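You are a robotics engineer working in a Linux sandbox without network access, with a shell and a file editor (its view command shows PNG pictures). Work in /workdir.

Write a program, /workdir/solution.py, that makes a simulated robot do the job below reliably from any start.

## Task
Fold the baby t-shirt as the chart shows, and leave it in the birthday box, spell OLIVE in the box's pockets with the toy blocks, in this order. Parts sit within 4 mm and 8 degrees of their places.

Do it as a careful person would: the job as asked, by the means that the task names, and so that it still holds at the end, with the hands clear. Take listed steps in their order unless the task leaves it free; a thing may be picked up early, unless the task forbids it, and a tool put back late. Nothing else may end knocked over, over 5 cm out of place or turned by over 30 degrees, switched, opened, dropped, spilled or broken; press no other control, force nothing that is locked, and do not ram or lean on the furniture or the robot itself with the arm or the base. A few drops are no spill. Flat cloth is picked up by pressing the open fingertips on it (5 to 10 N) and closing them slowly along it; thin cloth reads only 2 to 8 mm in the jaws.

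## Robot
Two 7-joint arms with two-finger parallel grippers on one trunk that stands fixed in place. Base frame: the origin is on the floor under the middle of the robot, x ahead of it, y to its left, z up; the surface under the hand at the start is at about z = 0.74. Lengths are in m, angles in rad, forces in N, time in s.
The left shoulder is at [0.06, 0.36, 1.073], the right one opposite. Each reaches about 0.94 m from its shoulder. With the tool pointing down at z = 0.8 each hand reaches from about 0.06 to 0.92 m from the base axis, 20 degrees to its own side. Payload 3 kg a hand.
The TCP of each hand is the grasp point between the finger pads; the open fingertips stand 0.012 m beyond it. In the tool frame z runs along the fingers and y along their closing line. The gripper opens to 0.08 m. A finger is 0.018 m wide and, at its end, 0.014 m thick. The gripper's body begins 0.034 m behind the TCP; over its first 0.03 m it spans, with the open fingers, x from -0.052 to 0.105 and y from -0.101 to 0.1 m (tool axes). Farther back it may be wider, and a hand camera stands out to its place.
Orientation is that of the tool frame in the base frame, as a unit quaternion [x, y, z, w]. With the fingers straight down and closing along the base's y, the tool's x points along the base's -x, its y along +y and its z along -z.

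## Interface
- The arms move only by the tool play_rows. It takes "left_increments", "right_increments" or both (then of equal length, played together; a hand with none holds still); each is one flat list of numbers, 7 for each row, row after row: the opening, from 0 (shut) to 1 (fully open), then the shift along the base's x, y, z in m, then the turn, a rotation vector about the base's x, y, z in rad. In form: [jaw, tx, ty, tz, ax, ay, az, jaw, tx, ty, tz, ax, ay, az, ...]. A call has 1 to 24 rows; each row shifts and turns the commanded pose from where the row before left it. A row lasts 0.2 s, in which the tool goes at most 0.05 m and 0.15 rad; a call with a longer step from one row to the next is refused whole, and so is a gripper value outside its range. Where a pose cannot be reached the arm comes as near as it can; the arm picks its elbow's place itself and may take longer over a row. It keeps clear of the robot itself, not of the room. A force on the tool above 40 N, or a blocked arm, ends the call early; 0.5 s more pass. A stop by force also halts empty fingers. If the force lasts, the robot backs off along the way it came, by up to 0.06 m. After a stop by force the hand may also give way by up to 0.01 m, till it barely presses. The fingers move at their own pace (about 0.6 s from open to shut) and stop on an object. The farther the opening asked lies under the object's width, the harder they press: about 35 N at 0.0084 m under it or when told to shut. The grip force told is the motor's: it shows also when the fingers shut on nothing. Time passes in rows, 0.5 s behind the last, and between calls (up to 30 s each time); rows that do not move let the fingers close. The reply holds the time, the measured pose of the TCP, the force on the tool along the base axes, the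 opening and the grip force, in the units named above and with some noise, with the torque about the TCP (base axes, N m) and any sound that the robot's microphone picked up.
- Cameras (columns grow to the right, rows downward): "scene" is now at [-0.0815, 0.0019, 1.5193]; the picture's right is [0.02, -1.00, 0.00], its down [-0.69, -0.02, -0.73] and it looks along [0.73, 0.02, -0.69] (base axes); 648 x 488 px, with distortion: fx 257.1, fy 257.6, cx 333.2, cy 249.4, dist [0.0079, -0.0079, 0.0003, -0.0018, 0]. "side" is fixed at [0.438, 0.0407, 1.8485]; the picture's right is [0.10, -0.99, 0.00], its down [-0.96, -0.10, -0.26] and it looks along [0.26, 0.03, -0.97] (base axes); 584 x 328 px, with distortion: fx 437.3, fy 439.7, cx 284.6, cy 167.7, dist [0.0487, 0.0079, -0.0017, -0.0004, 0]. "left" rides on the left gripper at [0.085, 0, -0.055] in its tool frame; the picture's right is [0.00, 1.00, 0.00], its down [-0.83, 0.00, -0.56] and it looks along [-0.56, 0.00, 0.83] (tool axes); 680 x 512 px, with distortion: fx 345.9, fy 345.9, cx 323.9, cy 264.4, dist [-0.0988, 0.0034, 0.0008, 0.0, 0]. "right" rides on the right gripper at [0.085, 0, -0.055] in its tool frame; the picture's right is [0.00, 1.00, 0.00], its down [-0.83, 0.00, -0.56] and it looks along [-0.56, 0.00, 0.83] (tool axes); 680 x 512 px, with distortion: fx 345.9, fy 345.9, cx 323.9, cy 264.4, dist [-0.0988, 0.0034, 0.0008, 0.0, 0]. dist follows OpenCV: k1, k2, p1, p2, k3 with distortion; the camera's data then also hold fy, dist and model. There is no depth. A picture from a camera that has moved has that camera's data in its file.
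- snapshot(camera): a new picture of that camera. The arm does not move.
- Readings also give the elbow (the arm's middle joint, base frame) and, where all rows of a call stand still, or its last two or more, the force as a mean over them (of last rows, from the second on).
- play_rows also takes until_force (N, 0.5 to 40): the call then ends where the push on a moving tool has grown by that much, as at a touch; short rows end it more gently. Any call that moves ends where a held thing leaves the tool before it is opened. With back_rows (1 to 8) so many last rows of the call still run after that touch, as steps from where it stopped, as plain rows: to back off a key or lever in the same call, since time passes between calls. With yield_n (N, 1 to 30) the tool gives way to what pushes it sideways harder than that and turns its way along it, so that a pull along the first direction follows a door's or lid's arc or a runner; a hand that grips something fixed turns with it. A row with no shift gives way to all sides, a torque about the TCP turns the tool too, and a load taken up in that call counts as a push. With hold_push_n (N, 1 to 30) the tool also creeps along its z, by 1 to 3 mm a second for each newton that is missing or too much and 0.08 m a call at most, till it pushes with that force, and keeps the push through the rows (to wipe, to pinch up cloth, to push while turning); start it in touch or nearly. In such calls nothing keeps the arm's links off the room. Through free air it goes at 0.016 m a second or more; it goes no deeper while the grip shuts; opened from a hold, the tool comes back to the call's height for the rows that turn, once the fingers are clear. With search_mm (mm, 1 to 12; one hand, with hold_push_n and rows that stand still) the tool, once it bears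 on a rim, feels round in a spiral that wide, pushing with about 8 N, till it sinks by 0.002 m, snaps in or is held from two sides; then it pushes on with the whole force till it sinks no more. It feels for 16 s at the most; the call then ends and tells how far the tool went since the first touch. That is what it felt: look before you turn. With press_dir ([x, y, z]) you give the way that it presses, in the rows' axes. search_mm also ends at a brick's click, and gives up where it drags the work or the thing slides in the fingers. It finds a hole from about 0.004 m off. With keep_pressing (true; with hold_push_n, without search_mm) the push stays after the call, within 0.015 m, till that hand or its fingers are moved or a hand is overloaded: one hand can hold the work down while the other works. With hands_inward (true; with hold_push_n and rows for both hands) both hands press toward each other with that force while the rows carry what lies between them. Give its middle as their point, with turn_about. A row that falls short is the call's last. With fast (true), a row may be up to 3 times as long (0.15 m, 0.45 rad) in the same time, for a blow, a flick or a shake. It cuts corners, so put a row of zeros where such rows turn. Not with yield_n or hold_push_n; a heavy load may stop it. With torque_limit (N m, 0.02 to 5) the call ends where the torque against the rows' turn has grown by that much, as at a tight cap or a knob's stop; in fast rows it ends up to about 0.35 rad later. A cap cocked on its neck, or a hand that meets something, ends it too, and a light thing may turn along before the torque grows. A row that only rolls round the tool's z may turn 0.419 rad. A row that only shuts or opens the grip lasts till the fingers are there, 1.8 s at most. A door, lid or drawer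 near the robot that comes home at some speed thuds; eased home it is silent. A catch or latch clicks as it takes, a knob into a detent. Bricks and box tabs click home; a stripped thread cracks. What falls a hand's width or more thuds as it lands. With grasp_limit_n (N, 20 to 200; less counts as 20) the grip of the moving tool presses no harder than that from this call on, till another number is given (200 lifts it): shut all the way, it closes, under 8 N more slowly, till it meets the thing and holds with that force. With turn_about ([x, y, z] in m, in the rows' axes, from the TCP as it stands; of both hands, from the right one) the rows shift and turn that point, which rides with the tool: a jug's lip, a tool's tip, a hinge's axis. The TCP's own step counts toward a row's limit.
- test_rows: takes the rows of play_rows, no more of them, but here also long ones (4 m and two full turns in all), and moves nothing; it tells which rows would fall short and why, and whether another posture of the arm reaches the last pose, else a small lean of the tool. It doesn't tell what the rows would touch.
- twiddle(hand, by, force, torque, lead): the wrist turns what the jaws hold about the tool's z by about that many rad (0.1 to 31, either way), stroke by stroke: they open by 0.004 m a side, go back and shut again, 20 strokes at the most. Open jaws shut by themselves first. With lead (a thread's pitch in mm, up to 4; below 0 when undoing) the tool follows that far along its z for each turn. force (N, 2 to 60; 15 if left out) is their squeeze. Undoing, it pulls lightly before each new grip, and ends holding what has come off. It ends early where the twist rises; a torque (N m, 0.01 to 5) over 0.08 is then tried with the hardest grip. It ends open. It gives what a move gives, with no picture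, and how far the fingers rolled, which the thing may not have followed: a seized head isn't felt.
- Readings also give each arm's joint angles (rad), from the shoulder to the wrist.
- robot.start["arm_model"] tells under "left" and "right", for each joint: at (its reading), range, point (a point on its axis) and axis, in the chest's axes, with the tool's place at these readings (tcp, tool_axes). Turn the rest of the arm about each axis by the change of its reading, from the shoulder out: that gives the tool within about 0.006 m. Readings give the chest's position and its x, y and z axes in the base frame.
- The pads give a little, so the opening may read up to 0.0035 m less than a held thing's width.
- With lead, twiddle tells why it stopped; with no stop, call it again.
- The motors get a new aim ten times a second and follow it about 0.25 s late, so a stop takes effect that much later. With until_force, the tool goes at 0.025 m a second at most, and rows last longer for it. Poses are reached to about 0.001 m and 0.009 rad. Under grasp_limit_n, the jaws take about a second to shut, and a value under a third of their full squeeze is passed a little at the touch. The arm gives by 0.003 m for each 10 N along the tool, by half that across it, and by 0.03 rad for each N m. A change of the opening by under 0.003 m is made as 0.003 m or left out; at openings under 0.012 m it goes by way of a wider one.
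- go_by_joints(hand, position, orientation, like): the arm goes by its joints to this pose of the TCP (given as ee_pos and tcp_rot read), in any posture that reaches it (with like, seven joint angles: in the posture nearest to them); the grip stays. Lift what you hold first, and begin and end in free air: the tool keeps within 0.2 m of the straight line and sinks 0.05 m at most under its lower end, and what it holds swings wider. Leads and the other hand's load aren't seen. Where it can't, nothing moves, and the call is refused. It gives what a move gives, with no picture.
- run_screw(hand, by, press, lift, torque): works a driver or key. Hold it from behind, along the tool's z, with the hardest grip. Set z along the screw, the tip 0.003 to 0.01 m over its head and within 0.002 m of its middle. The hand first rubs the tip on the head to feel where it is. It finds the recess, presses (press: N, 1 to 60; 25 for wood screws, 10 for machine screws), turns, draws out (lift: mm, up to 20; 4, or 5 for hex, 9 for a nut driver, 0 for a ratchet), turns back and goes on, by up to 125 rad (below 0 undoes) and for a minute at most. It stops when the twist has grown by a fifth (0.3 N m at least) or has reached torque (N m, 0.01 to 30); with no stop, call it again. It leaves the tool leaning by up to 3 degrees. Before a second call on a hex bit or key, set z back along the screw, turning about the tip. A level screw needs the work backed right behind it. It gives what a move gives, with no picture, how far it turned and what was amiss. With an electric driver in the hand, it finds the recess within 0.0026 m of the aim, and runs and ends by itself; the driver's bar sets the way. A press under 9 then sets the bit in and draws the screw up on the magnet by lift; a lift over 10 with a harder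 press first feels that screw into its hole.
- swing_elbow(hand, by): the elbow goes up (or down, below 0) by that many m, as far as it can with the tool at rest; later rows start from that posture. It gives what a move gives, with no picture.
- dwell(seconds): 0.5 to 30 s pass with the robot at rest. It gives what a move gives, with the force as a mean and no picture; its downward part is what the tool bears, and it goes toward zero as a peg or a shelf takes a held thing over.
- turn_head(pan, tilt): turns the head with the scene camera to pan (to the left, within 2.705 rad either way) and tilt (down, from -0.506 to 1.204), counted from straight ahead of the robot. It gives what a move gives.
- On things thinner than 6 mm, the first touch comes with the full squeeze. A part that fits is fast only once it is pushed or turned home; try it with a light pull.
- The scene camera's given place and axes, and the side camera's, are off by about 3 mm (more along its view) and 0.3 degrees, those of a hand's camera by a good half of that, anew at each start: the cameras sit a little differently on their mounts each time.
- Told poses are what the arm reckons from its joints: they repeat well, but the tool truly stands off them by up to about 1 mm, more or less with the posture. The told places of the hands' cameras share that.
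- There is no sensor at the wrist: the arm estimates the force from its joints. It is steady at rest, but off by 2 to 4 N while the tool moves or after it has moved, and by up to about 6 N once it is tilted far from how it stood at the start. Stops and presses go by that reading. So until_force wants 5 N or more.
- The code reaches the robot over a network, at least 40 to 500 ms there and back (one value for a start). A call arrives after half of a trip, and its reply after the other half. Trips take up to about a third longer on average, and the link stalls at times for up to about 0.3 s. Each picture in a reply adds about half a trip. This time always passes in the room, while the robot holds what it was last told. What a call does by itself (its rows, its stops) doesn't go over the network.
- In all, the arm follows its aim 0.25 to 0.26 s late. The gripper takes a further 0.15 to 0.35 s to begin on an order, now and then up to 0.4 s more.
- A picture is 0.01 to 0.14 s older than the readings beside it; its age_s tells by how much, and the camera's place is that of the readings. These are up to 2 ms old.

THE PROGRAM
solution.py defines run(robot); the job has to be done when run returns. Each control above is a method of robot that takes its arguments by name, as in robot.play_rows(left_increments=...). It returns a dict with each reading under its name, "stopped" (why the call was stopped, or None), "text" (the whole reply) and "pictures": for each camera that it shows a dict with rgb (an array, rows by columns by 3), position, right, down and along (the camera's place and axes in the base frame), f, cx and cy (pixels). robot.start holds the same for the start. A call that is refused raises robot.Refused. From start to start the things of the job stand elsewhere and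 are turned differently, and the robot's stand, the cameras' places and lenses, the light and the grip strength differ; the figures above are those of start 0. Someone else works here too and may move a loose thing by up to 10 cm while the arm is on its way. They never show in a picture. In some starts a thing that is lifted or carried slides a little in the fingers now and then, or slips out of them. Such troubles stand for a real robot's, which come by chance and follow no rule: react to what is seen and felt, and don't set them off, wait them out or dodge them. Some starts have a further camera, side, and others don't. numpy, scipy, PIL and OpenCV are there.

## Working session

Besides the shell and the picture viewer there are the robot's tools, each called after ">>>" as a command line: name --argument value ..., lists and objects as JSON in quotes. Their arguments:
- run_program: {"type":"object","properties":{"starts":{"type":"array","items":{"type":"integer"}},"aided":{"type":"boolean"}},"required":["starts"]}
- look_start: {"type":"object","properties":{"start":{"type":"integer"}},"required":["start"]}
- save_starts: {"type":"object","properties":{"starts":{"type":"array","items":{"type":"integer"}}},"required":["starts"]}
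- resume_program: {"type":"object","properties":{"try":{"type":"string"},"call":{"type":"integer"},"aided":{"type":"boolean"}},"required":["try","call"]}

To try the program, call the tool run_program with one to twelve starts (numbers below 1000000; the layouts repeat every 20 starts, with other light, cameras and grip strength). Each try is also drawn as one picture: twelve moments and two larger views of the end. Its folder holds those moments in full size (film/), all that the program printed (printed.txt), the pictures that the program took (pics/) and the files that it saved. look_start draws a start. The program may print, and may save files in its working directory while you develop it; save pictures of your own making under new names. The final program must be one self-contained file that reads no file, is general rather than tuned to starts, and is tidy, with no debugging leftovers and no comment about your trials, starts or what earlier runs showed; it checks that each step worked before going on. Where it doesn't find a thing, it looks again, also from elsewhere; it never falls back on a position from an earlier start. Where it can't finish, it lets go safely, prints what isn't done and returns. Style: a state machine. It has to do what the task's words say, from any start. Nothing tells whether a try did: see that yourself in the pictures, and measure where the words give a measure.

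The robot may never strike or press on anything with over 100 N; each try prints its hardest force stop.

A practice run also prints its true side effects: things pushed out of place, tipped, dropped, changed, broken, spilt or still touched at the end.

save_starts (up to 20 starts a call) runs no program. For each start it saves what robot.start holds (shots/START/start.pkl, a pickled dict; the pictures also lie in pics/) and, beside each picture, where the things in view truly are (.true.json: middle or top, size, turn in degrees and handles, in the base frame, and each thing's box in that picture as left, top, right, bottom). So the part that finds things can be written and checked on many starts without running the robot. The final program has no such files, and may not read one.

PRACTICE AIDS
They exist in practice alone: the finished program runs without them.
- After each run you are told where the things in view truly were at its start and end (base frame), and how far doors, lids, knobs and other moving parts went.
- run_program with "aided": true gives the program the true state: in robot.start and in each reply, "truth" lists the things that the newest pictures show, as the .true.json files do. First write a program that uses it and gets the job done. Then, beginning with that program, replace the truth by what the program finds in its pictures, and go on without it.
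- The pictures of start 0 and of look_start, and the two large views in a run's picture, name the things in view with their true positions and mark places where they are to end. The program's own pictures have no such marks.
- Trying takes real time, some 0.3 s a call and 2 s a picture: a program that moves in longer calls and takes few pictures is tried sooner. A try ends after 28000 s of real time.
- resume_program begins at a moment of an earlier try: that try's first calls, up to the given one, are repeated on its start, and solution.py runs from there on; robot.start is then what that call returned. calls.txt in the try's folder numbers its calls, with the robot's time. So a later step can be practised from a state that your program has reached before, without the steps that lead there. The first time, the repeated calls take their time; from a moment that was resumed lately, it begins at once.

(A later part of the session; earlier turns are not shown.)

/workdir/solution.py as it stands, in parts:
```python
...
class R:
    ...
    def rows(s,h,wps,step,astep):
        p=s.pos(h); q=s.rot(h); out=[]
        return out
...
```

View /workdir/v/a.png

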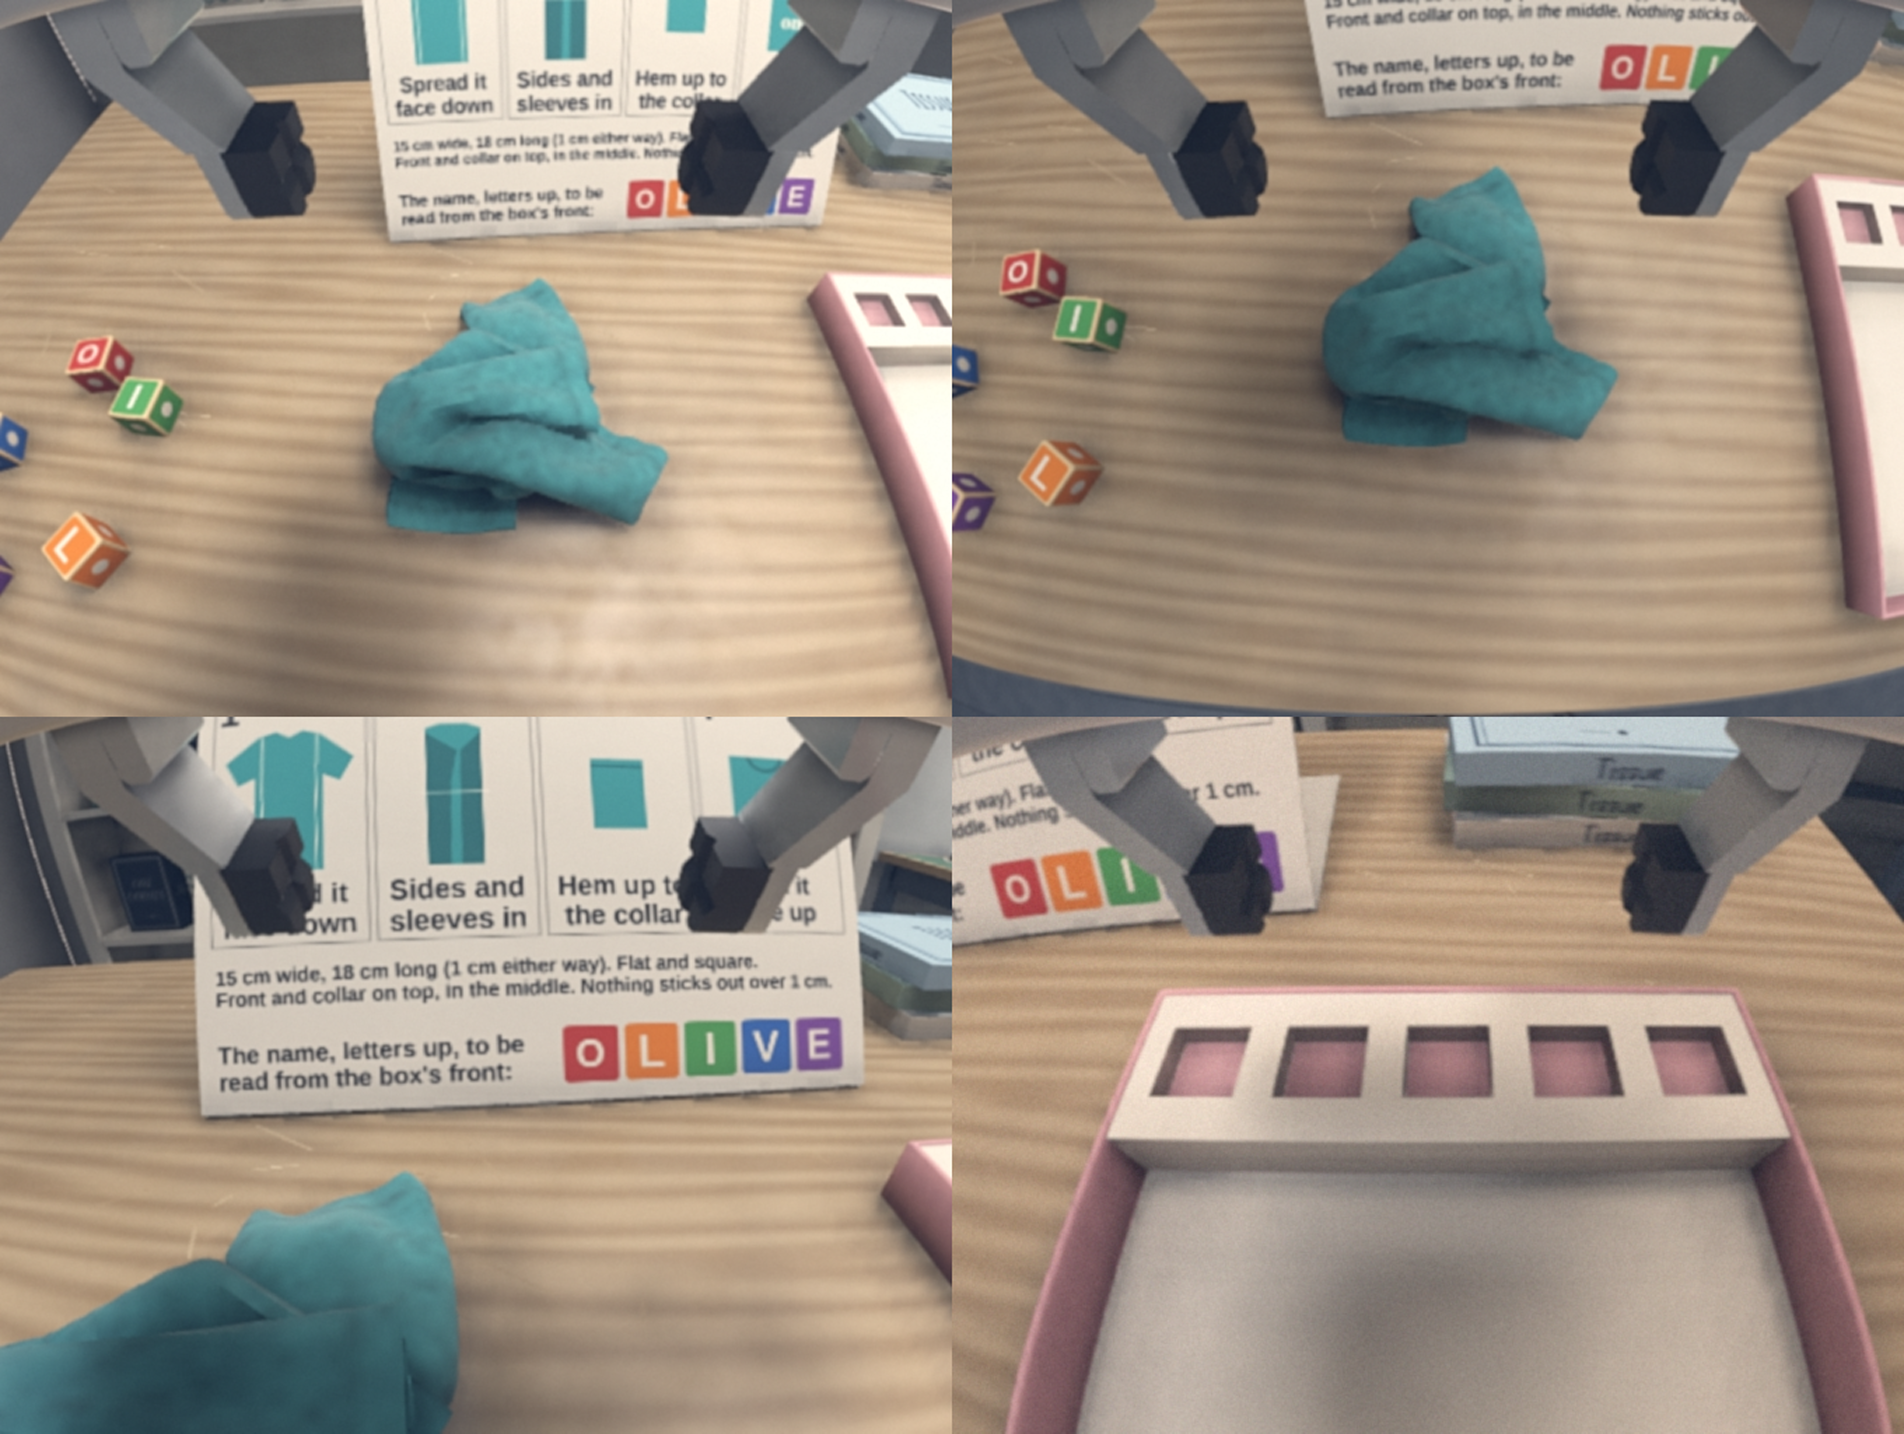

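```bash
cd /workdir; cat > lib0.py <<'E'
import time, pickle
import numpy as np, cv2
from scipy.spatial.transform import Rotation as Rot

DOWN = Rot.from_quat([0, 1, 0, 0])
def tool(yaw=0.0, pitch=0.0, roll=0.0):
    """yaw about base z, pitch about yawed y, roll about yawed x (degrees)"""
    return Rot.from_euler('ZYX', [yaw, pitch, roll], degrees=True) * DOWN
TZ=0.74
class R:
    def __init__(s, robot):
        s.r = robot; s.last = robot.start; s.n = 0
        if 'left_ee_pos' not in s.last: s.last=robot.dwell(seconds=0.5)
        s.jaw = {h: min(1.0, s.last[h+'_width']/0.08) if s.last[h+'_grip_force']<3 else 0.0 for h in ('left','right')}
        s.truth=s.last.get('truth')
    def pos(s,h): return np.array(s.last[h+'_ee_pos'])
    def rot(s,h): return Rot.from_quat(s.last[h+'_tcp_rot'])
    def info(s,tag='',hs=('left','right')):
        l=s.last
        print(f"[{tag}] t={l['time_s']:.1f} stop={l['stopped']}",' | '.join(f"{h[0]} {l[h+'_ee_pos']} w {l[h+'_width']} F {l[h+'_force']} g {l[h+'_grip_force']}" for h in hs))
    def shirt(s):
        for t in s.truth or []:
            if 'shirt' in t.get('name',''): return t
    def ps(s,tag=''):
        t=s.shirt()
        if t: print('   shirt',tag,{k:t[k] for k in t if k not in('name','corners')})
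    def path(s, L=None, Rr=None, step=0.04, astep=0.12, **kw):
        """L, Rr: lists of (pos, rot, jaw) waypoints, same length"""
        W={'left':L,'right':Rr}; W={h:w for h,w in W.items() if w}
        cur={h:(s.pos(h),s.rot(h)) for h in W}; rows={h:[] for h in W}
        for i in range(len(next(iter(W.values())))):
            n=1; d={}
            for h in W:
                p,q,j=(list(W[h][i])+[None,None])[:3]
                p=cur[h][0] if p is None else np.array(p,float); q=cur[h][1] if q is None else q
                if j is not None: s.jaw[h]=j
                d[h]=(p-cur[h][0],(q*cur[h][1].inv()).as_rotvec()); cur[h]=(p,q)
                n=max(n,int(np.ceil(np.linalg.norm(d[h][0])/step)),int(np.ceil(np.linalg.norm(d[h][1])/astep)))
            for h in W:
                rows[h]+=[[s.jaw[h],*(d[h][0]/n),*(d[h][1]/n)]]*n
        return s.play(rows,**kw)
    def play(s,rows,**kw):
        N=len(next(iter(rows.values())))
        for i in range(0,N,24):
            a={h+'_increments':[float(x) for r in rows[h][i:i+24] for x in r] for h in rows}
            s.last=s.r.play_rows(**a,**kw)
            for h in rows: s.jaw[h]=rows[h][min(N,i+24)-1][0]
            if s.last['stopped']:
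                print('STOP',s.last['stopped']); break
        return s.last
    def go(s,h,p=None,q=None,j=None,**kw):
        return s.path(**{('L' if h=='left' else 'Rr'):[(p,q,j)]},**kw)
    def via(s,h,w,**kw):
        return s.path(**{('L' if h=='left' else 'Rr'):w},**kw)
    def snap(s,c):
        r=s.r.snapshot(camera=c)
        s.truth=r.get('truth') or s.truth
        return r['pictures'][c]
    def pinch(s,h,xy,q,op=0.4,f=6,z0=0.775,n=6):
        s.via(h,[([*xy,z0+0.05],q,op),([*xy,z0],q,op)])
        s.go(h,[*xy,0.745],until_force=5,step=0.005); s.info('touch',[h])
        s.play({h:[[op*(1-(i+1)/n),0,0,0,0,0,0] for i in range(n)]+[[0]*7]*3},hold_push_n=f); s.info('shut',[h])
E
cat > m.py <<'E'
import cv2,numpy as np,sys,glob,os
# montage: m.py run [pattern] [cols] [scale]
run=sys.argv[1]; d=sorted(glob.glob(f'runs/{run}*'))[0] if not os.path.isdir(run) else run
pat=sys.argv[2] if len(sys.argv)>2 else '*'
cols=int(sys.argv[3]) if len(sys.argv)>3 else 3
sc=float(sys.argv[4]) if len(sys.argv)>4 else 1
fs=[]
for p in pat.split(','): fs+=glob.glob(f'{d}/pics/{p}.png')
fs=[f for f in sorted(set(fs)) if '/000_' not in f]
ims=[]
for f in fs:
    im=cv2.imread(f)
    if 'left' in f or 'right' in f: im=cv2.rotate(im,cv2.ROTATE_180)
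    if 'scene' in f: im=cv2.resize(im[100:340,180:500],None,fx=2.125,fy=2.125,interpolation=cv2.INTER_CUBIC)
    if 'side' in f: im=cv2.resize(im[0:328,80:515],(680,512),interpolation=cv2.INTER_CUBIC)
    c=np.zeros((512,680,3),np.uint8);c[:im.shape[0],:im.shape[1]]=im[:512,:680]
    cv2.putText(c,os.path.basename(f)[:-4],(5,22),0,0.8,(0,255,255),2);ims.append(c)
while len(ims)%cols: ims.append(ims[0]*0)
o=np.vstack([np.hstack(ims[i:i+cols]) for i in range(0,len(ims),cols)])
cv2.imwrite('v/a.png',cv2.resize(o,None,fx=sc,fy=sc,interpolation=cv2.INTER_AREA if sc<1 else cv2.INTER_CUBIC))
E
cat lib0.py > solution.py; cat >> solution.py <<'E'
def run(robot):
    r=R(robot)
    r.path(L=[([0.62,0.2,0.95],)],Rr=[([0.66,-0.25,1.0],)])
    r.pinch('left',[0.71,0.15],tool(0),op=0.4)
    r.snap('left')
    r.via('left',[([0.71,0.15,0.78],),([0.62,0.19,0.80],)],step=0.02); r.info()
    r.snap('side');r.ps()
    r.go('right',[0.8,-0.02,0.9],tool(0))
    r.snap('right'); r.ps()
    c=np.array(r.shirt()['own_corners'][2])
    r.pinch('right',c[:2]+[-0.01,0.008],tool(0),op=0.4)
    r.snap('right')
    r.path(L=[([0.62,0.19,0.9],),([0.62,0.2,1.15],)],Rr=[([0.85,0.0,0.9],),([0.62,-0.1,1.15],)],step=0.03); r.info()
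    r.snap('scene');r.snap('side');r.ps()
E
```

```text
(no output)
```

>>> run_program --starts '[0]' --aided true

```text
start 0: the program ran to its end; ended at 27 s after 17 calls; force stops 0; side effects: wj tee is still touched; picture: runs/003_start0/film.png
truly, at the start (base frame, m): birthday box top [0.69, -0.3, 0.744], turned -90.0 degrees; baby t-shirt middle [0.769, 0.098, 0.761], its own corners (two of the hem, then the upper outer ends) [[0.739, 0.003, 0.742], [0.78, 0.033, 0.762], [0.884, 0.055, 0.743], [0.702, 0.172, 0.741]], the middle of its top edge [0.86, 0.1, 0.748], 27% lying open; red toy block middle [0.803, 0.412, 0.756], turned -82.0 degrees; orange toy block middle [0.664, 0.36, 0.756], turned -122.0 degrees; green toy block middle [0.767, 0.355, 0.756], turned -94.0 degrees; blue toy block middle [0.732, 0.478, 0.756], turned -71.0 degrees; purple toy block middle [0.638, 0.447, 0.756], turned -115.0 degrees; birthday box middle [0.725, -0.3, 0.757], turned -90.0 degrees; folding chart middle [1.048, -0.005, 0.873], turned -86.0 degrees
truly, at the end (base frame, m): birthday box top [0.69, -0.3, 0.744], turned -90.0 degrees; baby t-shirt middle [0.682, 0.156, 0.767], its own corners (two of the hem, then the upper outer ends) [[0.652, 0.054, 0.742], [0.707, 0.097, 0.747], [0.808, 0.14, 0.743], [0.608, 0.221, 0.742]], the middle of its top edge [0.774, 0.176, 0.743], 27% lying open; red toy block middle [0.803, 0.412, 0.756], turned -82.0 degrees; orange toy block middle [0.664, 0.36, 0.756], turned -122.0 degrees; green toy block middle [0.767, 0.355, 0.756], turned -94.0 degrees; blue toy block middle [0.732, 0.478, 0.756], turned -71.0 degrees; purple toy block middle [0.638, 0.447, 0.756], turned -115.0 degrees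; folding chart middle [1.048, -0.005, 0.873], turned -86.0 degrees; birthday box middle [0.725, -0.3, 0.757], turned -90.0 degrees
STOP stopped in row 6 (left hand): the force on the tool changed by as much as was asked; the commanded pose now lies on the row's line, as far along as the tool got
[touch] t=6.2 stop=stopped in row 6 (left hand): the force on the tool changed by as much as was asked; the commanded pose now lies on the row's line, as far along as the tool got l [0.7106, 0.15, 0.7614] w 0.0322 F [-1.6, -0.5, 3.3] g 0.0
[shut] t=10.0 stop=None l [0.71, 0.1501, 0.7583] w 0.0026 F [-0.3, -1.4, 6.1] g 35.1
[] t=12.8 stop=None l [0.62, 0.1911, 0.7967] w 0.0026 F [0.3, -0.6, 0.1] g 35.0 | r [0.6603, -0.2503, 1.0] w 0.08 F [0.5, -1.0, 0.7] g 0.0
   shirt  {'centre': [0.69, 0.151, 0.762], 'top_z': 0.811, 'own_corners': [[0.668, 0.051, 0.743], [0.717, 0.093, 0.749], [0.817, 0.135, 0.743], [0.615, 0.213, 0.742]], 'lies_open': 0.26, 'neck': [0.783, 0.172, 0.744]}
   shirt  {'centre': [0.69, 0.151, 0.762], 'top_z': 0.811, 'own_corners': [[0.668, 0.051, 0.743], [0.717, 0.093, 0.748], [0.817, 0.135, 0.743], [0.615, 0.213, 0.742]], 'lies_open': 0.26, 'neck': [0.783, 0.172, 0.744]}
[touch] t=21.5 stop=None r [0.7915, -0.0184, 0.8946] w 0.0325 F [0.5, -1.0, 1.7] g 0.1
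[shut] t=24.5 stop=None r [0.7916, -0.0185, 0.8806] w 0.0 F [1.1, -0.5, 1.2] g 27.0
[] t=26.2 stop=None l [0.6193, 0.191, 0.8227] w 0.0026 F [0.6, -0.1, -0.6] g 34.7 | r [0.7923, -0.019, 0.8818] w 0.0 F [-0.1, 0.3, 0.7] g 27.1
   shirt  {'centre': [0.682, 0.156, 0.767], 'top_z': 0.832, 'own_corners': [[0.652, 0.054, 0.742], [0.707, 0.097, 0.747], [0.808, 0.14, 0.743], [0.608, 0.221, 0.742]], 'lies_open': 0.27, 'neck': [0.774, 0.176, 0.743]}
```

```bash
cd /workdir; python3 m.py $(ls -d runs/*|tail -1) '*' 3 0.9
```

```text
(no output)
```

View /workdir/v/a.png

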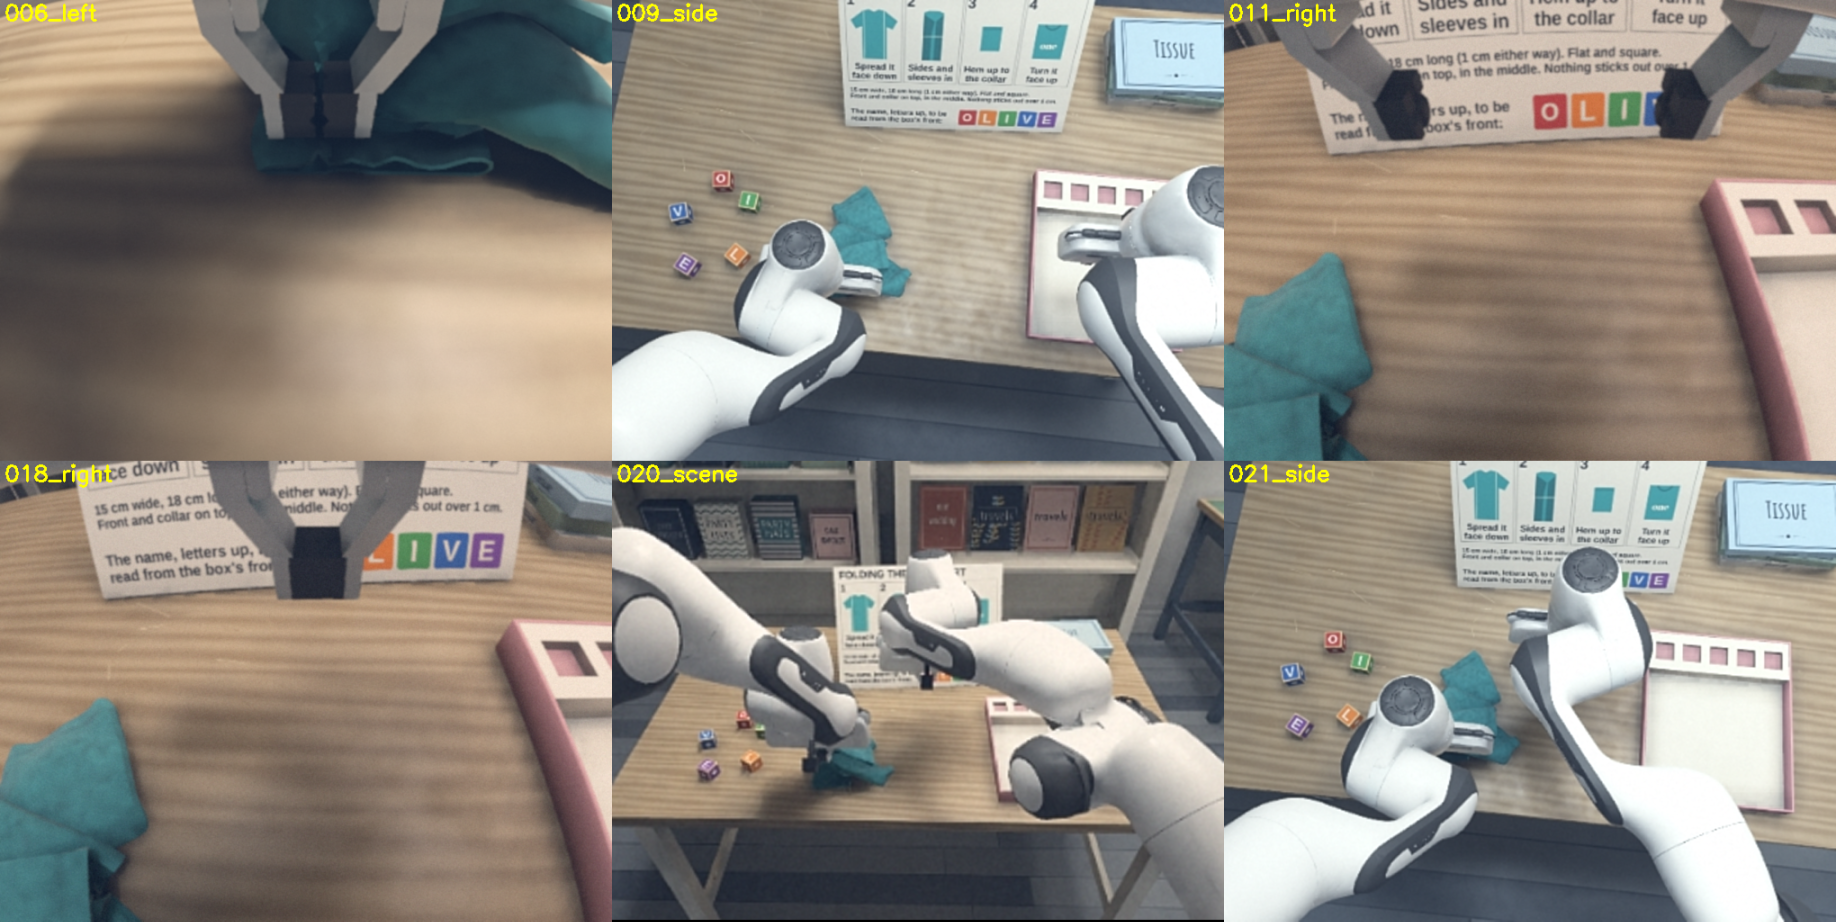

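```bash
cd /workdir; python3 - <<'E' >> lib0.py
import pickle
d={s:pickle.load(open(f'shots/{s}/start.pkl','rb'))['right_ee_pos'] for s in range(20)}
print('IDS=',d)
print('''def sid(robot):
    p=np.array(robot.start['right_ee_pos'])
    return min(IDS,key=lambda k:np.linalg.norm(p-IDS[k]))
''')
E
cat lib0.py > solution.py; cat >> solution.py <<'E'
def hangview(r):
    r.snap('scene');r.ps()
    r.snap('left')
def run(robot):
    r=R(robot); k=sid(robot); print('exp',k); t0=time.time()
    if k==0:
        r.path(L=[([0.7,0.25,0.9],tool(0))],Rr=[([0.7,-0.25,0.9],tool(0))])
        def test(name,ql,qr,x=0.7):
            rl=(ql*r.rot('left').inv()).as_rotvec(); rr=(qr*r.rot('right').inv()).as_rotvec()
            L=[1,x-0.7,0,0,*rl]+[1,0,-0.1,0,0,0,0]+[1,0,-0.01,0,0,0,0]*14
            Rr=[1,x-0.7,0,0,*rr]+[1,0,0.1,0,0,0,0]+[1,0,0.01,0,0,0,0]*14
            o=robot.test_rows(left_increments=[float(v) for v in L],right_increments=[float(v) for v in Rr])
            print(name,o['text'][:700]); return o
        o=test('0',tool(0),tool(0)); print(o.keys())
        test('90 cams out',tool(-90),tool(90))
        test('90 cams in',tool(90),tool(-90))
        test('cams out, tilt20',tool(-90,-20),tool(90,-20))
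        test('cams out, tilt40',tool(-90,-40),tool(90,-40))
        test('roll30',tool(0,0,-30),tool(0,0,30))
        test('roll45',tool(0,0,-45),tool(0,0,45))
        test('yaw45',tool(-45),tool(45))
        test('yaw45 t30',tool(-45,-30),tool(45,-30))
        return
    r.path(L=[([0.45,0.4,1.0],tool(-50,-45))],Rr=[([0.66,-0.1,0.95],)])
    if k==1: r.pinch('right',[0.742,0.012],tool(0),op=0.4)
    if k==2: r.pinch('right',[0.868,0.065],tool(0),op=0.4)
    if k==3: r.pinch('right',[0.815,0.075],tool(0),op=0.4,z0=0.8)
    if k==4: r.pinch('right',[0.69,0.13],tool(0),op=0.4)
    if k==5: r.pinch('right',[0.855,0.10],tool(0),op=0.4)
    r.snap('right')
    p=r.pos('right')
    r.via('right',[(p+[0,0,0.1],),([0.72,0.03,1.16],)],step=0.04); r.info()
    hangview(r)
    r.via('right',[([0.62,0.08,1.0],),([0.68,0.02,0.86],),([0.78,-0.1,0.78],)],step=0.04); r.info()
    r.snap('side');r.ps()
    print('real',time.time()-t0)
E
```

```text
(no output)
```

>>> run_program --starts '[0,1,2,3,4,5]' --aided true

```text
start 0: the program ran to its end; ended at 6 s after 10 calls; force stops 0; side effects: none; picture: runs/004_start0/film.png
truly, at the start (base frame, m): birthday box top [0.69, -0.3, 0.744], turned -90.0 degrees; baby t-shirt middle [0.769, 0.098, 0.761], its own corners (two of the hem, then the upper outer ends) [[0.739, 0.003, 0.742], [0.78, 0.033, 0.762], [0.884, 0.055, 0.743], [0.702, 0.172, 0.741]], the middle of its top edge [0.86, 0.1, 0.748], 27% lying open; red toy block middle [0.803, 0.412, 0.756], turned -82.0 degrees; orange toy block middle [0.664, 0.36, 0.756], turned -122.0 degrees; green toy block middle [0.767, 0.355, 0.756], turned -94.0 degrees; blue toy block middle [0.732, 0.478, 0.756], turned -71.0 degrees; purple toy block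 middle [0.638, 0.447, 0.756], turned -115.0 degrees; birthday box middle [0.725, -0.3, 0.757], turned -90.0 degrees; folding chart middle [1.048, -0.005, 0.873], turned -86.0 degrees
truly, at the end (base frame, m): birthday box top [0.69, -0.3, 0.744], turned -90.0 degrees; baby t-shirt middle [0.769, 0.098, 0.761], its own corners (two of the hem, then the upper outer ends) [[0.739, 0.003, 0.742], [0.78, 0.033, 0.762], [0.884, 0.055, 0.743], [0.702, 0.172, 0.741]], the middle of its top edge [0.86, 0.1, 0.748], 27% lying open; red toy block middle [0.803, 0.412, 0.756], turned -82.0 degrees; orange toy block middle [0.664, 0.36, 0.756], turned -122.0 degrees; green toy block middle [0.767, 0.355, 0.756], turned -94.0 degrees; blue toy block middle [0.732, 0.478, 0.756], turned -71.0 degrees; purple toy block middle [0.638, 0.447, 0.756], turned -115.0 degrees; birthday box middle [0.725, -0.3, 0.757], turned -90.0 degrees; folding chart middle [1.048, -0.005, 0.873], turned -86.0 degrees
exp 0
0 every row is in reach
dict_keys(['stopped', 'text', 'every row is in reach', 'truth', 'pictures'])
90 cams out every row is in reach
90 cams in right hand would fall short: row 8, 9 (row 8: the arm would meet the other arm; short by 0.01 m and 0.0 rad; another posture of the arm reaches the last pose)
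cams out, tilt20 every row is in reach
cams out, tilt40 every row is in reach
roll30 every row is in reach
roll45 every row is in reach
yaw45 every row is in reach
yaw45 t30 every row is in reach

start 1: the program ran to its end; ended at 25 s after 10 calls; force stops 0; side effects: wj tee is still touched; picture: runs/004_start1/film.png
truly, at the start (base frame, m): birthday box top [0.69, -0.3, 0.744], turned -90.0 degrees; baby t-shirt middle [0.769, 0.097, 0.761], its own corners (two of the hem, then the upper outer ends) [[0.739, 0.002, 0.742], [0.781, 0.033, 0.762], [0.884, 0.055, 0.743], [0.702, 0.171, 0.741]], the middle of its top edge [0.86, 0.099, 0.748], 27% lying open; red toy block middle [0.809, 0.44, 0.756], turned -116.0 degrees; orange toy block middle [0.739, 0.314, 0.756], turned -159.0 degrees; green toy block middle [0.874, 0.474, 0.756], turned -92.0 degrees; blue toy block middle [0.812, 0.368, 0.756], turned -36.0 degrees; purple toy block middle [0.615, 0.444, 0.756], turned -104.0 degrees; birthday box middle [0.725, -0.3, 0.757], turned -90.0 degrees
truly, at the end (base frame, m): birthday box top [0.69, -0.3, 0.744], turned -90.0 degrees; baby t-shirt middle [0.686, 0.02, 0.759], its own corners (two of the hem, then the upper outer ends) [[0.782, -0.102, 0.764], [0.666, -0.058, 0.741], [0.794, 0.098, 0.742], [0.581, 0.041, 0.741]], the middle of its top edge [0.725, 0.037, 0.746], 35% lying open; red toy block middle [0.809, 0.44, 0.756], turned -116.0 degrees; orange toy block middle [0.739, 0.314, 0.756], turned -159.0 degrees; green toy block middle [0.874, 0.474, 0.756], turned -92.0 degrees; blue toy block middle [0.812, 0.368, 0.756], turned -36.0 degrees; purple toy block middle [0.615, 0.444, 0.756], turned -104.0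 degrees; birthday box middle [0.725, -0.3, 0.757], turned -90.0 degrees; folding chart middle [1.025, 0.121, 0.873], turned -94.0 degrees
exp 1
STOP stopped in row 7 (right hand): the force on the tool changed by as much as was asked; the commanded pose now lies on the row's line, as far along as the tool got
[touch] t=7.2 stop=stopped in row 7 (right hand): the force on the tool changed by as much as was asked; the commanded pose now lies on the row's line, as far along as the tool got r [0.7427, 0.012, 0.7569] w 0.0323 F [0.3, -0.4, 2.2] g 0.6
[shut] t=15.7 stop=None r [0.7427, 0.0128, 0.7559] w 0.0055 F [-0.9, 0.2, 6.2] g 5.0
[] t=19.1 stop=None l [0.45, 0.4001, 0.9999] w 0.08 F [1.4, -0.5, 2.5] g 0.1 | r [0.7221, 0.0255, 1.108] w 0.0053 F [0.7, -1.5, 0.2] g 4.2
   shirt  {'centre': [0.712, 0.032, 0.896], 'top_z': 1.107, 'own_corners': [[0.724, 0.024, 1.092], [0.699, -0.041, 0.904], [0.793, 0.071, 0.741], [0.669, -0.021, 0.839]], 'lies_open': 0.14, 'neck': [0.712, 0.03, 0.766]}
[] t=24.0 stop=None l [0.4498, 0.4004, 1.0] w 0.08 F [1.3, -0.4, 2.5] g 0.0 | r [0.7797, -0.1003, 0.7806] w 0.0055 F [-0.4, -0.8, 0.6] g 4.0
   shirt  {'centre': [0.686, 0.02, 0.759], 'top_z': 0.788, 'own_corners': [[0.782, -0.102, 0.764], [0.666, -0.058, 0.741], [0.794, 0.098, 0.742], [0.581, 0.041, 0.741]], 'lies_open': 0.35, 'neck': [0.725, 0.037, 0.746]}
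real 309.2412552833557

start 2: the program ran to its end; ended at 17 s after 11 calls; force stops 0; side effects: none; picture: runs/004_start2/film.png
truly, at the start (base frame, m): birthday box top [0.69, -0.3, 0.744], turned -90.0 degrees; baby t-shirt middle [0.769, 0.097, 0.761], its own corners (two of the hem, then the upper outer ends) [[0.739, 0.002, 0.742], [0.781, 0.033, 0.762], [0.884, 0.055, 0.743], [0.702, 0.171, 0.741]], the middle of its top edge [0.86, 0.099, 0.748], 27% lying open; red toy block middle [0.852, 0.311, 0.756], turned -55.0 degrees; orange toy block middle [0.735, 0.345, 0.756], turned -96.0 degrees; green toy block middle [0.903, 0.421, 0.756], turned -66.0 degrees; blue toy block middle [0.823, 0.408, 0.756], turned -44.0 degrees; purple toy block middle [0.628, 0.421, 0.756], turned -77.0 degrees; birthday box middle [0.725, -0.3, 0.757], turned -90.0 degrees
truly, at the end (base frame, m): birthday box top [0.69, -0.3, 0.744], turned -90.0 degrees; baby t-shirt middle [0.769, 0.097, 0.761], its own corners (two of the hem, then the upper outer ends) [[0.739, 0.002, 0.742], [0.781, 0.033, 0.762], [0.884, 0.055, 0.743], [0.702, 0.171, 0.741]], the middle of its top edge [0.86, 0.099, 0.748], 27% lying open; red toy block middle [0.852, 0.311, 0.756], turned -55.0 degrees; orange toy block middle [0.735, 0.345, 0.756], turned -96.0 degrees; green toy block middle [0.903, 0.421, 0.756], turned -66.0 degrees; blue toy block middle [0.823, 0.408, 0.756], turned -44.0 degrees; purple toy block middle [0.628, 0.421, 0.756], turned -77.0 degrees; birthday box middle [0.725, -0.3, 0.757], turned -90.0 degrees; folding chart middle [1.117, 0.111, 0.873], turned -81.0 degrees
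exp 2
[touch] t=6.4 stop=None r [0.7832, -0.001, 0.873] w 0.0322 F [0.8, -1.4, 1.3] g 0.1
[shut] t=10.5 stop=None r [0.7838, -0.0019, 0.8548] w 0.0 F [-0.6, -0.9, 1.5] g 22.9
[] t=12.1 stop=None l [0.4501, 0.3996, 1.0] w 0.0801 F [-0.6, 0.7, -0.2] g 0.1 | r [0.7815, -0.0018, 0.9213] w 0.0 F [0.5, -0.1, 1.4] g 22.7
   shirt  {'centre': [0.769, 0.097, 0.761], 'top_z': 0.802, 'own_corners': [[0.739, 0.002, 0.742], [0.781, 0.033, 0.762], [0.884, 0.055, 0.743], [0.702, 0.171, 0.741]], 'lies_open': 0.27, 'neck': [0.86, 0.099, 0.748]}
[] t=16.6 stop=None l [0.4496, 0.3999, 1.0] w 0.0801 F [0.2, 0.4, -0.3] g 0.0 | r [0.7802, -0.1001, 0.78] w 0.0 F [-0.4, -0.9, 0.7] g 23.1
   shirt  {'centre': [0.769, 0.097, 0.761], 'top_z': 0.802, 'own_corners': [[0.739, 0.002, 0.742], [0.781, 0.033, 0.762], [0.884, 0.055, 0.743], [0.702, 0.171, 0.741]], 'lies_open': 0.27, 'neck': [0.86, 0.099, 0.748]}
real 33.2460298538208

start 3: the program ran to its end; ended at 17 s after 11 calls; force stops 0; side effects: none; picture: runs/004_start3/film.png
truly, at the start (base frame, m): birthday box top [0.69, -0.3, 0.744], turned -90.0 degrees; baby t-shirt middle [0.769, 0.097, 0.761], its own corners (two of the hem, then the upper outer ends) [[0.739, 0.002, 0.742], [0.781, 0.033, 0.762], [0.884, 0.055, 0.743], [0.702, 0.171, 0.741]], the middle of its top edge [0.86, 0.099, 0.748], 27% lying open; red toy block middle [0.702, 0.294, 0.756], turned -90.0 degrees; orange toy block middle [0.568, 0.457, 0.756], turned -143.0 degrees; green toy block middle [0.865, 0.318, 0.756], turned -85.0 degrees; blue toy block middle [0.753, 0.294, 0.756], turned -72.0 degrees; purple toy block middle [0.754, 0.365, 0.756], turned -99.0 degrees
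truly, at the end (base frame, m): birthday box top [0.69, -0.3, 0.744], turned -90.0 degrees; baby t-shirt middle [0.769, 0.097, 0.761], its own corners (two of the hem, then the upper outer ends) [[0.739, 0.002, 0.742], [0.781, 0.033, 0.762], [0.884, 0.055, 0.743], [0.702, 0.171, 0.741]], the middle of its top edge [0.86, 0.099, 0.748], 27% lying open; red toy block middle [0.702, 0.294, 0.756], turned -90.0 degrees; orange toy block middle [0.568, 0.457, 0.756], turned -143.0 degrees; green toy block middle [0.865, 0.318, 0.756], turned -85.0 degrees; blue toy block middle [0.753, 0.294, 0.756], turned -72.0 degrees; purple toy block middle [0.754, 0.365, 0.756], turned -99.0 degrees; birthday box middle [0.725, -0.3, 0.757], turned -90.0 degrees; folding chart middle [1.103, 0.116, 0.873], turned -93.0 degrees
exp 3
[touch] t=7.0 stop=None r [0.77, 0.0251, 0.8699] w 0.0315 F [1.4, 3.1, -0.3] g 0.0
[shut] t=9.9 stop=None r [0.7694, 0.0257, 0.8439] w 0.0 F [2.1, 3.2, 0.7] g 21.2
[] t=11.5 stop=None l [0.4495, 0.4007, 1.0001] w 0.0802 F [0.9, 2.0, -1.9] g 0.0 | r [0.7677, 0.0246, 0.9212] w 0.0 F [-0.8, 3.1, 1.5] g 21.4
   shirt  {'centre': [0.769, 0.097, 0.761], 'top_z': 0.802, 'own_corners': [[0.739, 0.002, 0.742], [0.781, 0.033, 0.762], [0.884, 0.055, 0.743], [0.702, 0.171, 0.741]], 'lies_open': 0.27, 'neck': [0.86, 0.099, 0.748]}
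[] t=16.1 stop=None l [0.4495, 0.4008, 1.0] w 0.0802 F [0.3, 1.1, -1.1] g 0.1 | r [0.78, -0.0994, 0.7801] w 0.0 F [1.7, 1.2, 1.2] g 21.5
   shirt  {'centre': [0.769, 0.097, 0.761], 'top_z': 0.802, 'own_corners': [[0.739, 0.002, 0.742], [0.781, 0.033, 0.762], [0.884, 0.055, 0.743], [0.702, 0.171, 0.741]], 'lies_open': 0.27, 'neck': [0.86, 0.099, 0.748]}
real 32.626644134521484

start 4: the program ran to its end; ended at 23 s after 10 calls; force stops 0; side effects: wj tee is still touched; picture: runs/004_start4/film.png
truly, at the start (base frame, m): birthday box top [0.69, -0.3, 0.744], turned -90.0 degrees; baby t-shirt middle [0.769, 0.097, 0.761], its own corners (two of the hem, then the upper outer ends) [[0.739, 0.002, 0.742], [0.781, 0.033, 0.762], [0.884, 0.055, 0.743], [0.702, 0.171, 0.741]], the middle of its top edge [0.86, 0.099, 0.748], 27% lying open; red toy block middle [0.719, 0.331, 0.756], turned -79.0 degrees; orange toy block middle [0.581, 0.294, 0.756], turned -93.0 degrees; green toy block middle [0.908, 0.329, 0.756], turned -85.0 degrees; blue toy block middle [0.604, 0.453, 0.756], turned -32.0 degrees; purple toy block middle [0.747, 0.459, 0.756], turned -68.0 degrees; birthday box middle [0.725, -0.3, 0.757], turned -90.0 degrees
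truly, at the end (base frame, m): birthday box top [0.69, -0.3, 0.744], turned -90.0 degrees; baby t-shirt middle [0.724, 0.009, 0.758], its own corners (two of the hem, then the upper outer ends) [[0.608, 0.016, 0.765], [0.721, 0.016, 0.741], [0.78, 0.068, 0.741], [0.774, -0.077, 0.764]], the middle of its top edge [0.659, 0.033, 0.776], 31% lying open; red toy block middle [0.719, 0.331, 0.756], turned -79.0 degrees; orange toy block middle [0.581, 0.294, 0.756], turned -93.0 degrees; green toy block middle [0.908, 0.329, 0.756], turned -85.0 degrees; blue toy block middle [0.604, 0.453, 0.756], turned -32.0 degrees; purple toy block middle [0.747, 0.459, 0.756], turned -68.0 degrees; birthday box middle [0.725, -0.3, 0.757], turned -90.0 degrees; folding chart middle [1.044, 0.112, 0.873], turned -89.0 degrees
exp 4
STOP stopped in row 7 (right hand): the force on the tool changed by as much as was asked; the commanded pose now lies on the row's line, as far along as the tool got
[touch] t=8.5 stop=stopped in row 7 (right hand): the force on the tool changed by as much as was asked; the commanded pose now lies on the row's line, as far along as the tool got r [0.6904, 0.131, 0.755] w 0.032 F [-0.7, -0.1, 0.9] g 0.0
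[shut] t=12.2 stop=None r [0.6903, 0.1312, 0.7548] w 0.0031 F [0.3, 0.9, 5.1] g 22.0
[] t=16.1 stop=None l [0.4497, 0.4002, 0.9997] w 0.08 F [-0.6, -0.9, -1.5] g 0.1 | r [0.7131, 0.0493, 1.0942] w 0.0031 F [-0.7, -1.1, -0.7] g 22.3
   shirt  {'centre': [0.738, 0.052, 0.886], 'top_z': 1.092, 'own_corners': [[0.706, 0.117, 0.855], [0.719, 0.02, 0.742], [0.78, 0.068, 0.741], [0.711, 0.074, 1.072]], 'lies_open': 0.14, 'neck': [0.725, 0.089, 0.885]}
[] t=21.8 stop=None l [0.4496, 0.4003, 0.9997] w 0.08 F [-0.2, -2.2, -0.6] g 0.0 | r [0.7794, -0.0992, 0.7783] w 0.0031 F [-2.1, 1.8, 0.8] g 21.9
   shirt  {'centre': [0.724, 0.009, 0.758], 'top_z': 0.8, 'own_corners': [[0.608, 0.017, 0.764], [0.721, 0.016, 0.741], [0.78, 0.068, 0.741], [0.774, -0.077, 0.764]], 'lies_open': 0.31, 'neck': [0.659, 0.033, 0.776]}
real 236.55757927894592

start 5: the program ran to its end; ended at 15 s after 11 calls; force stops 0; side effects: none; picture: runs/004_start5/film.png
truly, at the start (base frame, m): birthday box top [0.69, -0.3, 0.744], turned -90.0 degrees; baby t-shirt middle [0.769, 0.098, 0.761], its own corners (two of the hem, then the upper outer ends) [[0.739, 0.003, 0.742], [0.78, 0.033, 0.762], [0.884, 0.055, 0.743], [0.702, 0.172, 0.741]], the middle of its top edge [0.86, 0.1, 0.748], 27% lying open; red toy block middle [0.926, 0.3, 0.756], turned -120.0 degrees; orange toy block middle [0.6, 0.441, 0.756], turned -102.0 degrees; green toy block middle [0.824, 0.295, 0.756], turned -95.0 degrees; blue toy block middle [0.643, 0.323, 0.756], turned -51.0 degrees; purple toy block middle [0.757, 0.379, 0.756], turned -141.0 degrees; birthday box middle [0.725, -0.3, 0.757], turned -90.0 degrees
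truly, at the end (base frame, m): birthday box top [0.69, -0.3, 0.744], turned -90.0 degrees; baby t-shirt middle [0.769, 0.098, 0.761], its own corners (two of the hem, then the upper outer ends) [[0.739, 0.003, 0.742], [0.78, 0.033, 0.762], [0.884, 0.055, 0.743], [0.702, 0.172, 0.741]], the middle of its top edge [0.86, 0.1, 0.748], 27% lying open; red toy block middle [0.926, 0.3, 0.756], turned -120.0 degrees; orange toy block middle [0.6, 0.441, 0.756], turned -102.0 degrees; green toy block middle [0.824, 0.295, 0.756], turned -95.0 degrees; blue toy block middle [0.643, 0.323, 0.756], turned -51.0 degrees; purple toy block middle [0.757, 0.379, 0.756], turned -141.0 degrees; birthday box middle [0.725, -0.3, 0.757], turned -90.0 degrees; folding chart middle [1.038, 0.016, 0.873], turned -85.0 degrees
exp 5
[touch] t=6.3 stop=None r [0.7731, 0.0181, 0.8724] w 0.0317 F [0.8, 0.3, 0.6] g 0.0
[shut] t=9.0 stop=None r [0.7731, 0.0178, 0.8589] w 0.0 F [1.1, 1.2, 2.3] g 17.4
[] t=10.5 stop=None l [0.4497, 0.3995, 0.9989] w 0.0801 F [-4.6, 1.4, -2.5] g 0.0 | r [0.7716, 0.017, 0.9258] w 0.0 F [1.0, 2.2, 1.8] g 17.3
   shirt  {'centre': [0.769, 0.098, 0.761], 'top_z': 0.802, 'own_corners': [[0.739, 0.003, 0.742], [0.78, 0.033, 0.762], [0.884, 0.055, 0.743], [0.702, 0.172, 0.741]], 'lies_open': 0.27, 'neck': [0.86, 0.1, 0.748]}
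[] t=14.7 stop=None l [0.4496, 0.3998, 0.9989] w 0.0801 F [-1.4, 2.6, -2.6] g 0.0 | r [0.7797, -0.0994, 0.7798] w 0.0 F [2.0, 0.0, 0.7] g 17.5
   shirt  {'centre': [0.769, 0.098, 0.761], 'top_z': 0.802, 'own_corners': [[0.739, 0.003, 0.742], [0.78, 0.033, 0.762], [0.884, 0.055, 0.743], [0.702, 0.172, 0.741]], 'lies_open': 0.27, 'neck': [0.86, 0.1, 0.748]}
real 28.034559726715088
```

```bash
cd /workdir; ls runs
```

```text
002_start0
003_start0
004_start0
004_start1
004_start2
004_start3
004_start4
004_start5
```

```bash
cd /workdir; python3 m.py 004_start1 '*' 4 0.72; cp v/a.png v/b.png; python3 m.py 004_start4 '*' 4 0.72; python3 -c "
import cv2,numpy as np
cv2.imwrite('v/a.png',np.vstack([cv2.imread('v/b.png'),cv2.imread('v/a.png')]))"; cat runs/004_start1/calls.txt; stat -c '%n %y' runs/004*/printed.txt runs/004*/solution.py runs/004*/pics/000_left.png
```

```text
1 2.9 s play_rows
2 5.0 s play_rows
3 7.2 s play_rows
4 15.7 s play_rows
5 16.1 s snapshot
6 19.1 s play_rows
7 19.4 s snapshot
8 19.9 s snapshot
9 24.0 s play_rows
10 24.4 s snapshot
runs/004_start0/printed.txt 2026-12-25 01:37:48.238546802 +0000
runs/004_start1/printed.txt 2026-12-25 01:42:36.818583698 +0000
runs/004_start2/printed.txt 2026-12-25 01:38:04.246570668 +0000
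runs/004_start3/printed.txt 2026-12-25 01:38:00.978570511 +0000
runs/004_start4/printed.txt 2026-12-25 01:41:29.174580464 +0000
runs/004_start5/printed.txt 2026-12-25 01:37:59.466570439 +0000
runs/004_start0/solution.py 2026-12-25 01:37:31.282598346 +0000
runs/004_start1/solution.py 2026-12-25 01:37:26.230621348 +0000
runs/004_start2/solution.py 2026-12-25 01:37:29.247501633 +0000
runs/004_start3/solution.py 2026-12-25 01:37:26.595180171 +0000
runs/004_start4/solution.py 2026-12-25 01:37:31.698485625 +0000
runs/004_start5/solution.py 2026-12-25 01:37:30.417603837 +0000
runs/004_start0/pics/000_left.png 1970-01-01 00:00:00.000000000 +0000
runs/004_start1/pics/000_left.png 1970-01-01 00:00:00.000000000 +0000
runs/004_start2/pics/000_left.png 1970-01-01 00:00:00.000000000 +0000
runs/004_start3/pics/000_left.png 1970-01-01 00:00:00.000000000 +0000
runs/004_start4/pics/000_left.png 1970-01-01 00:00:00.000000000 +0000
runs/004_start5/pics/000_left.png 1970-01-01 00:00:00.000000000 +0000
```

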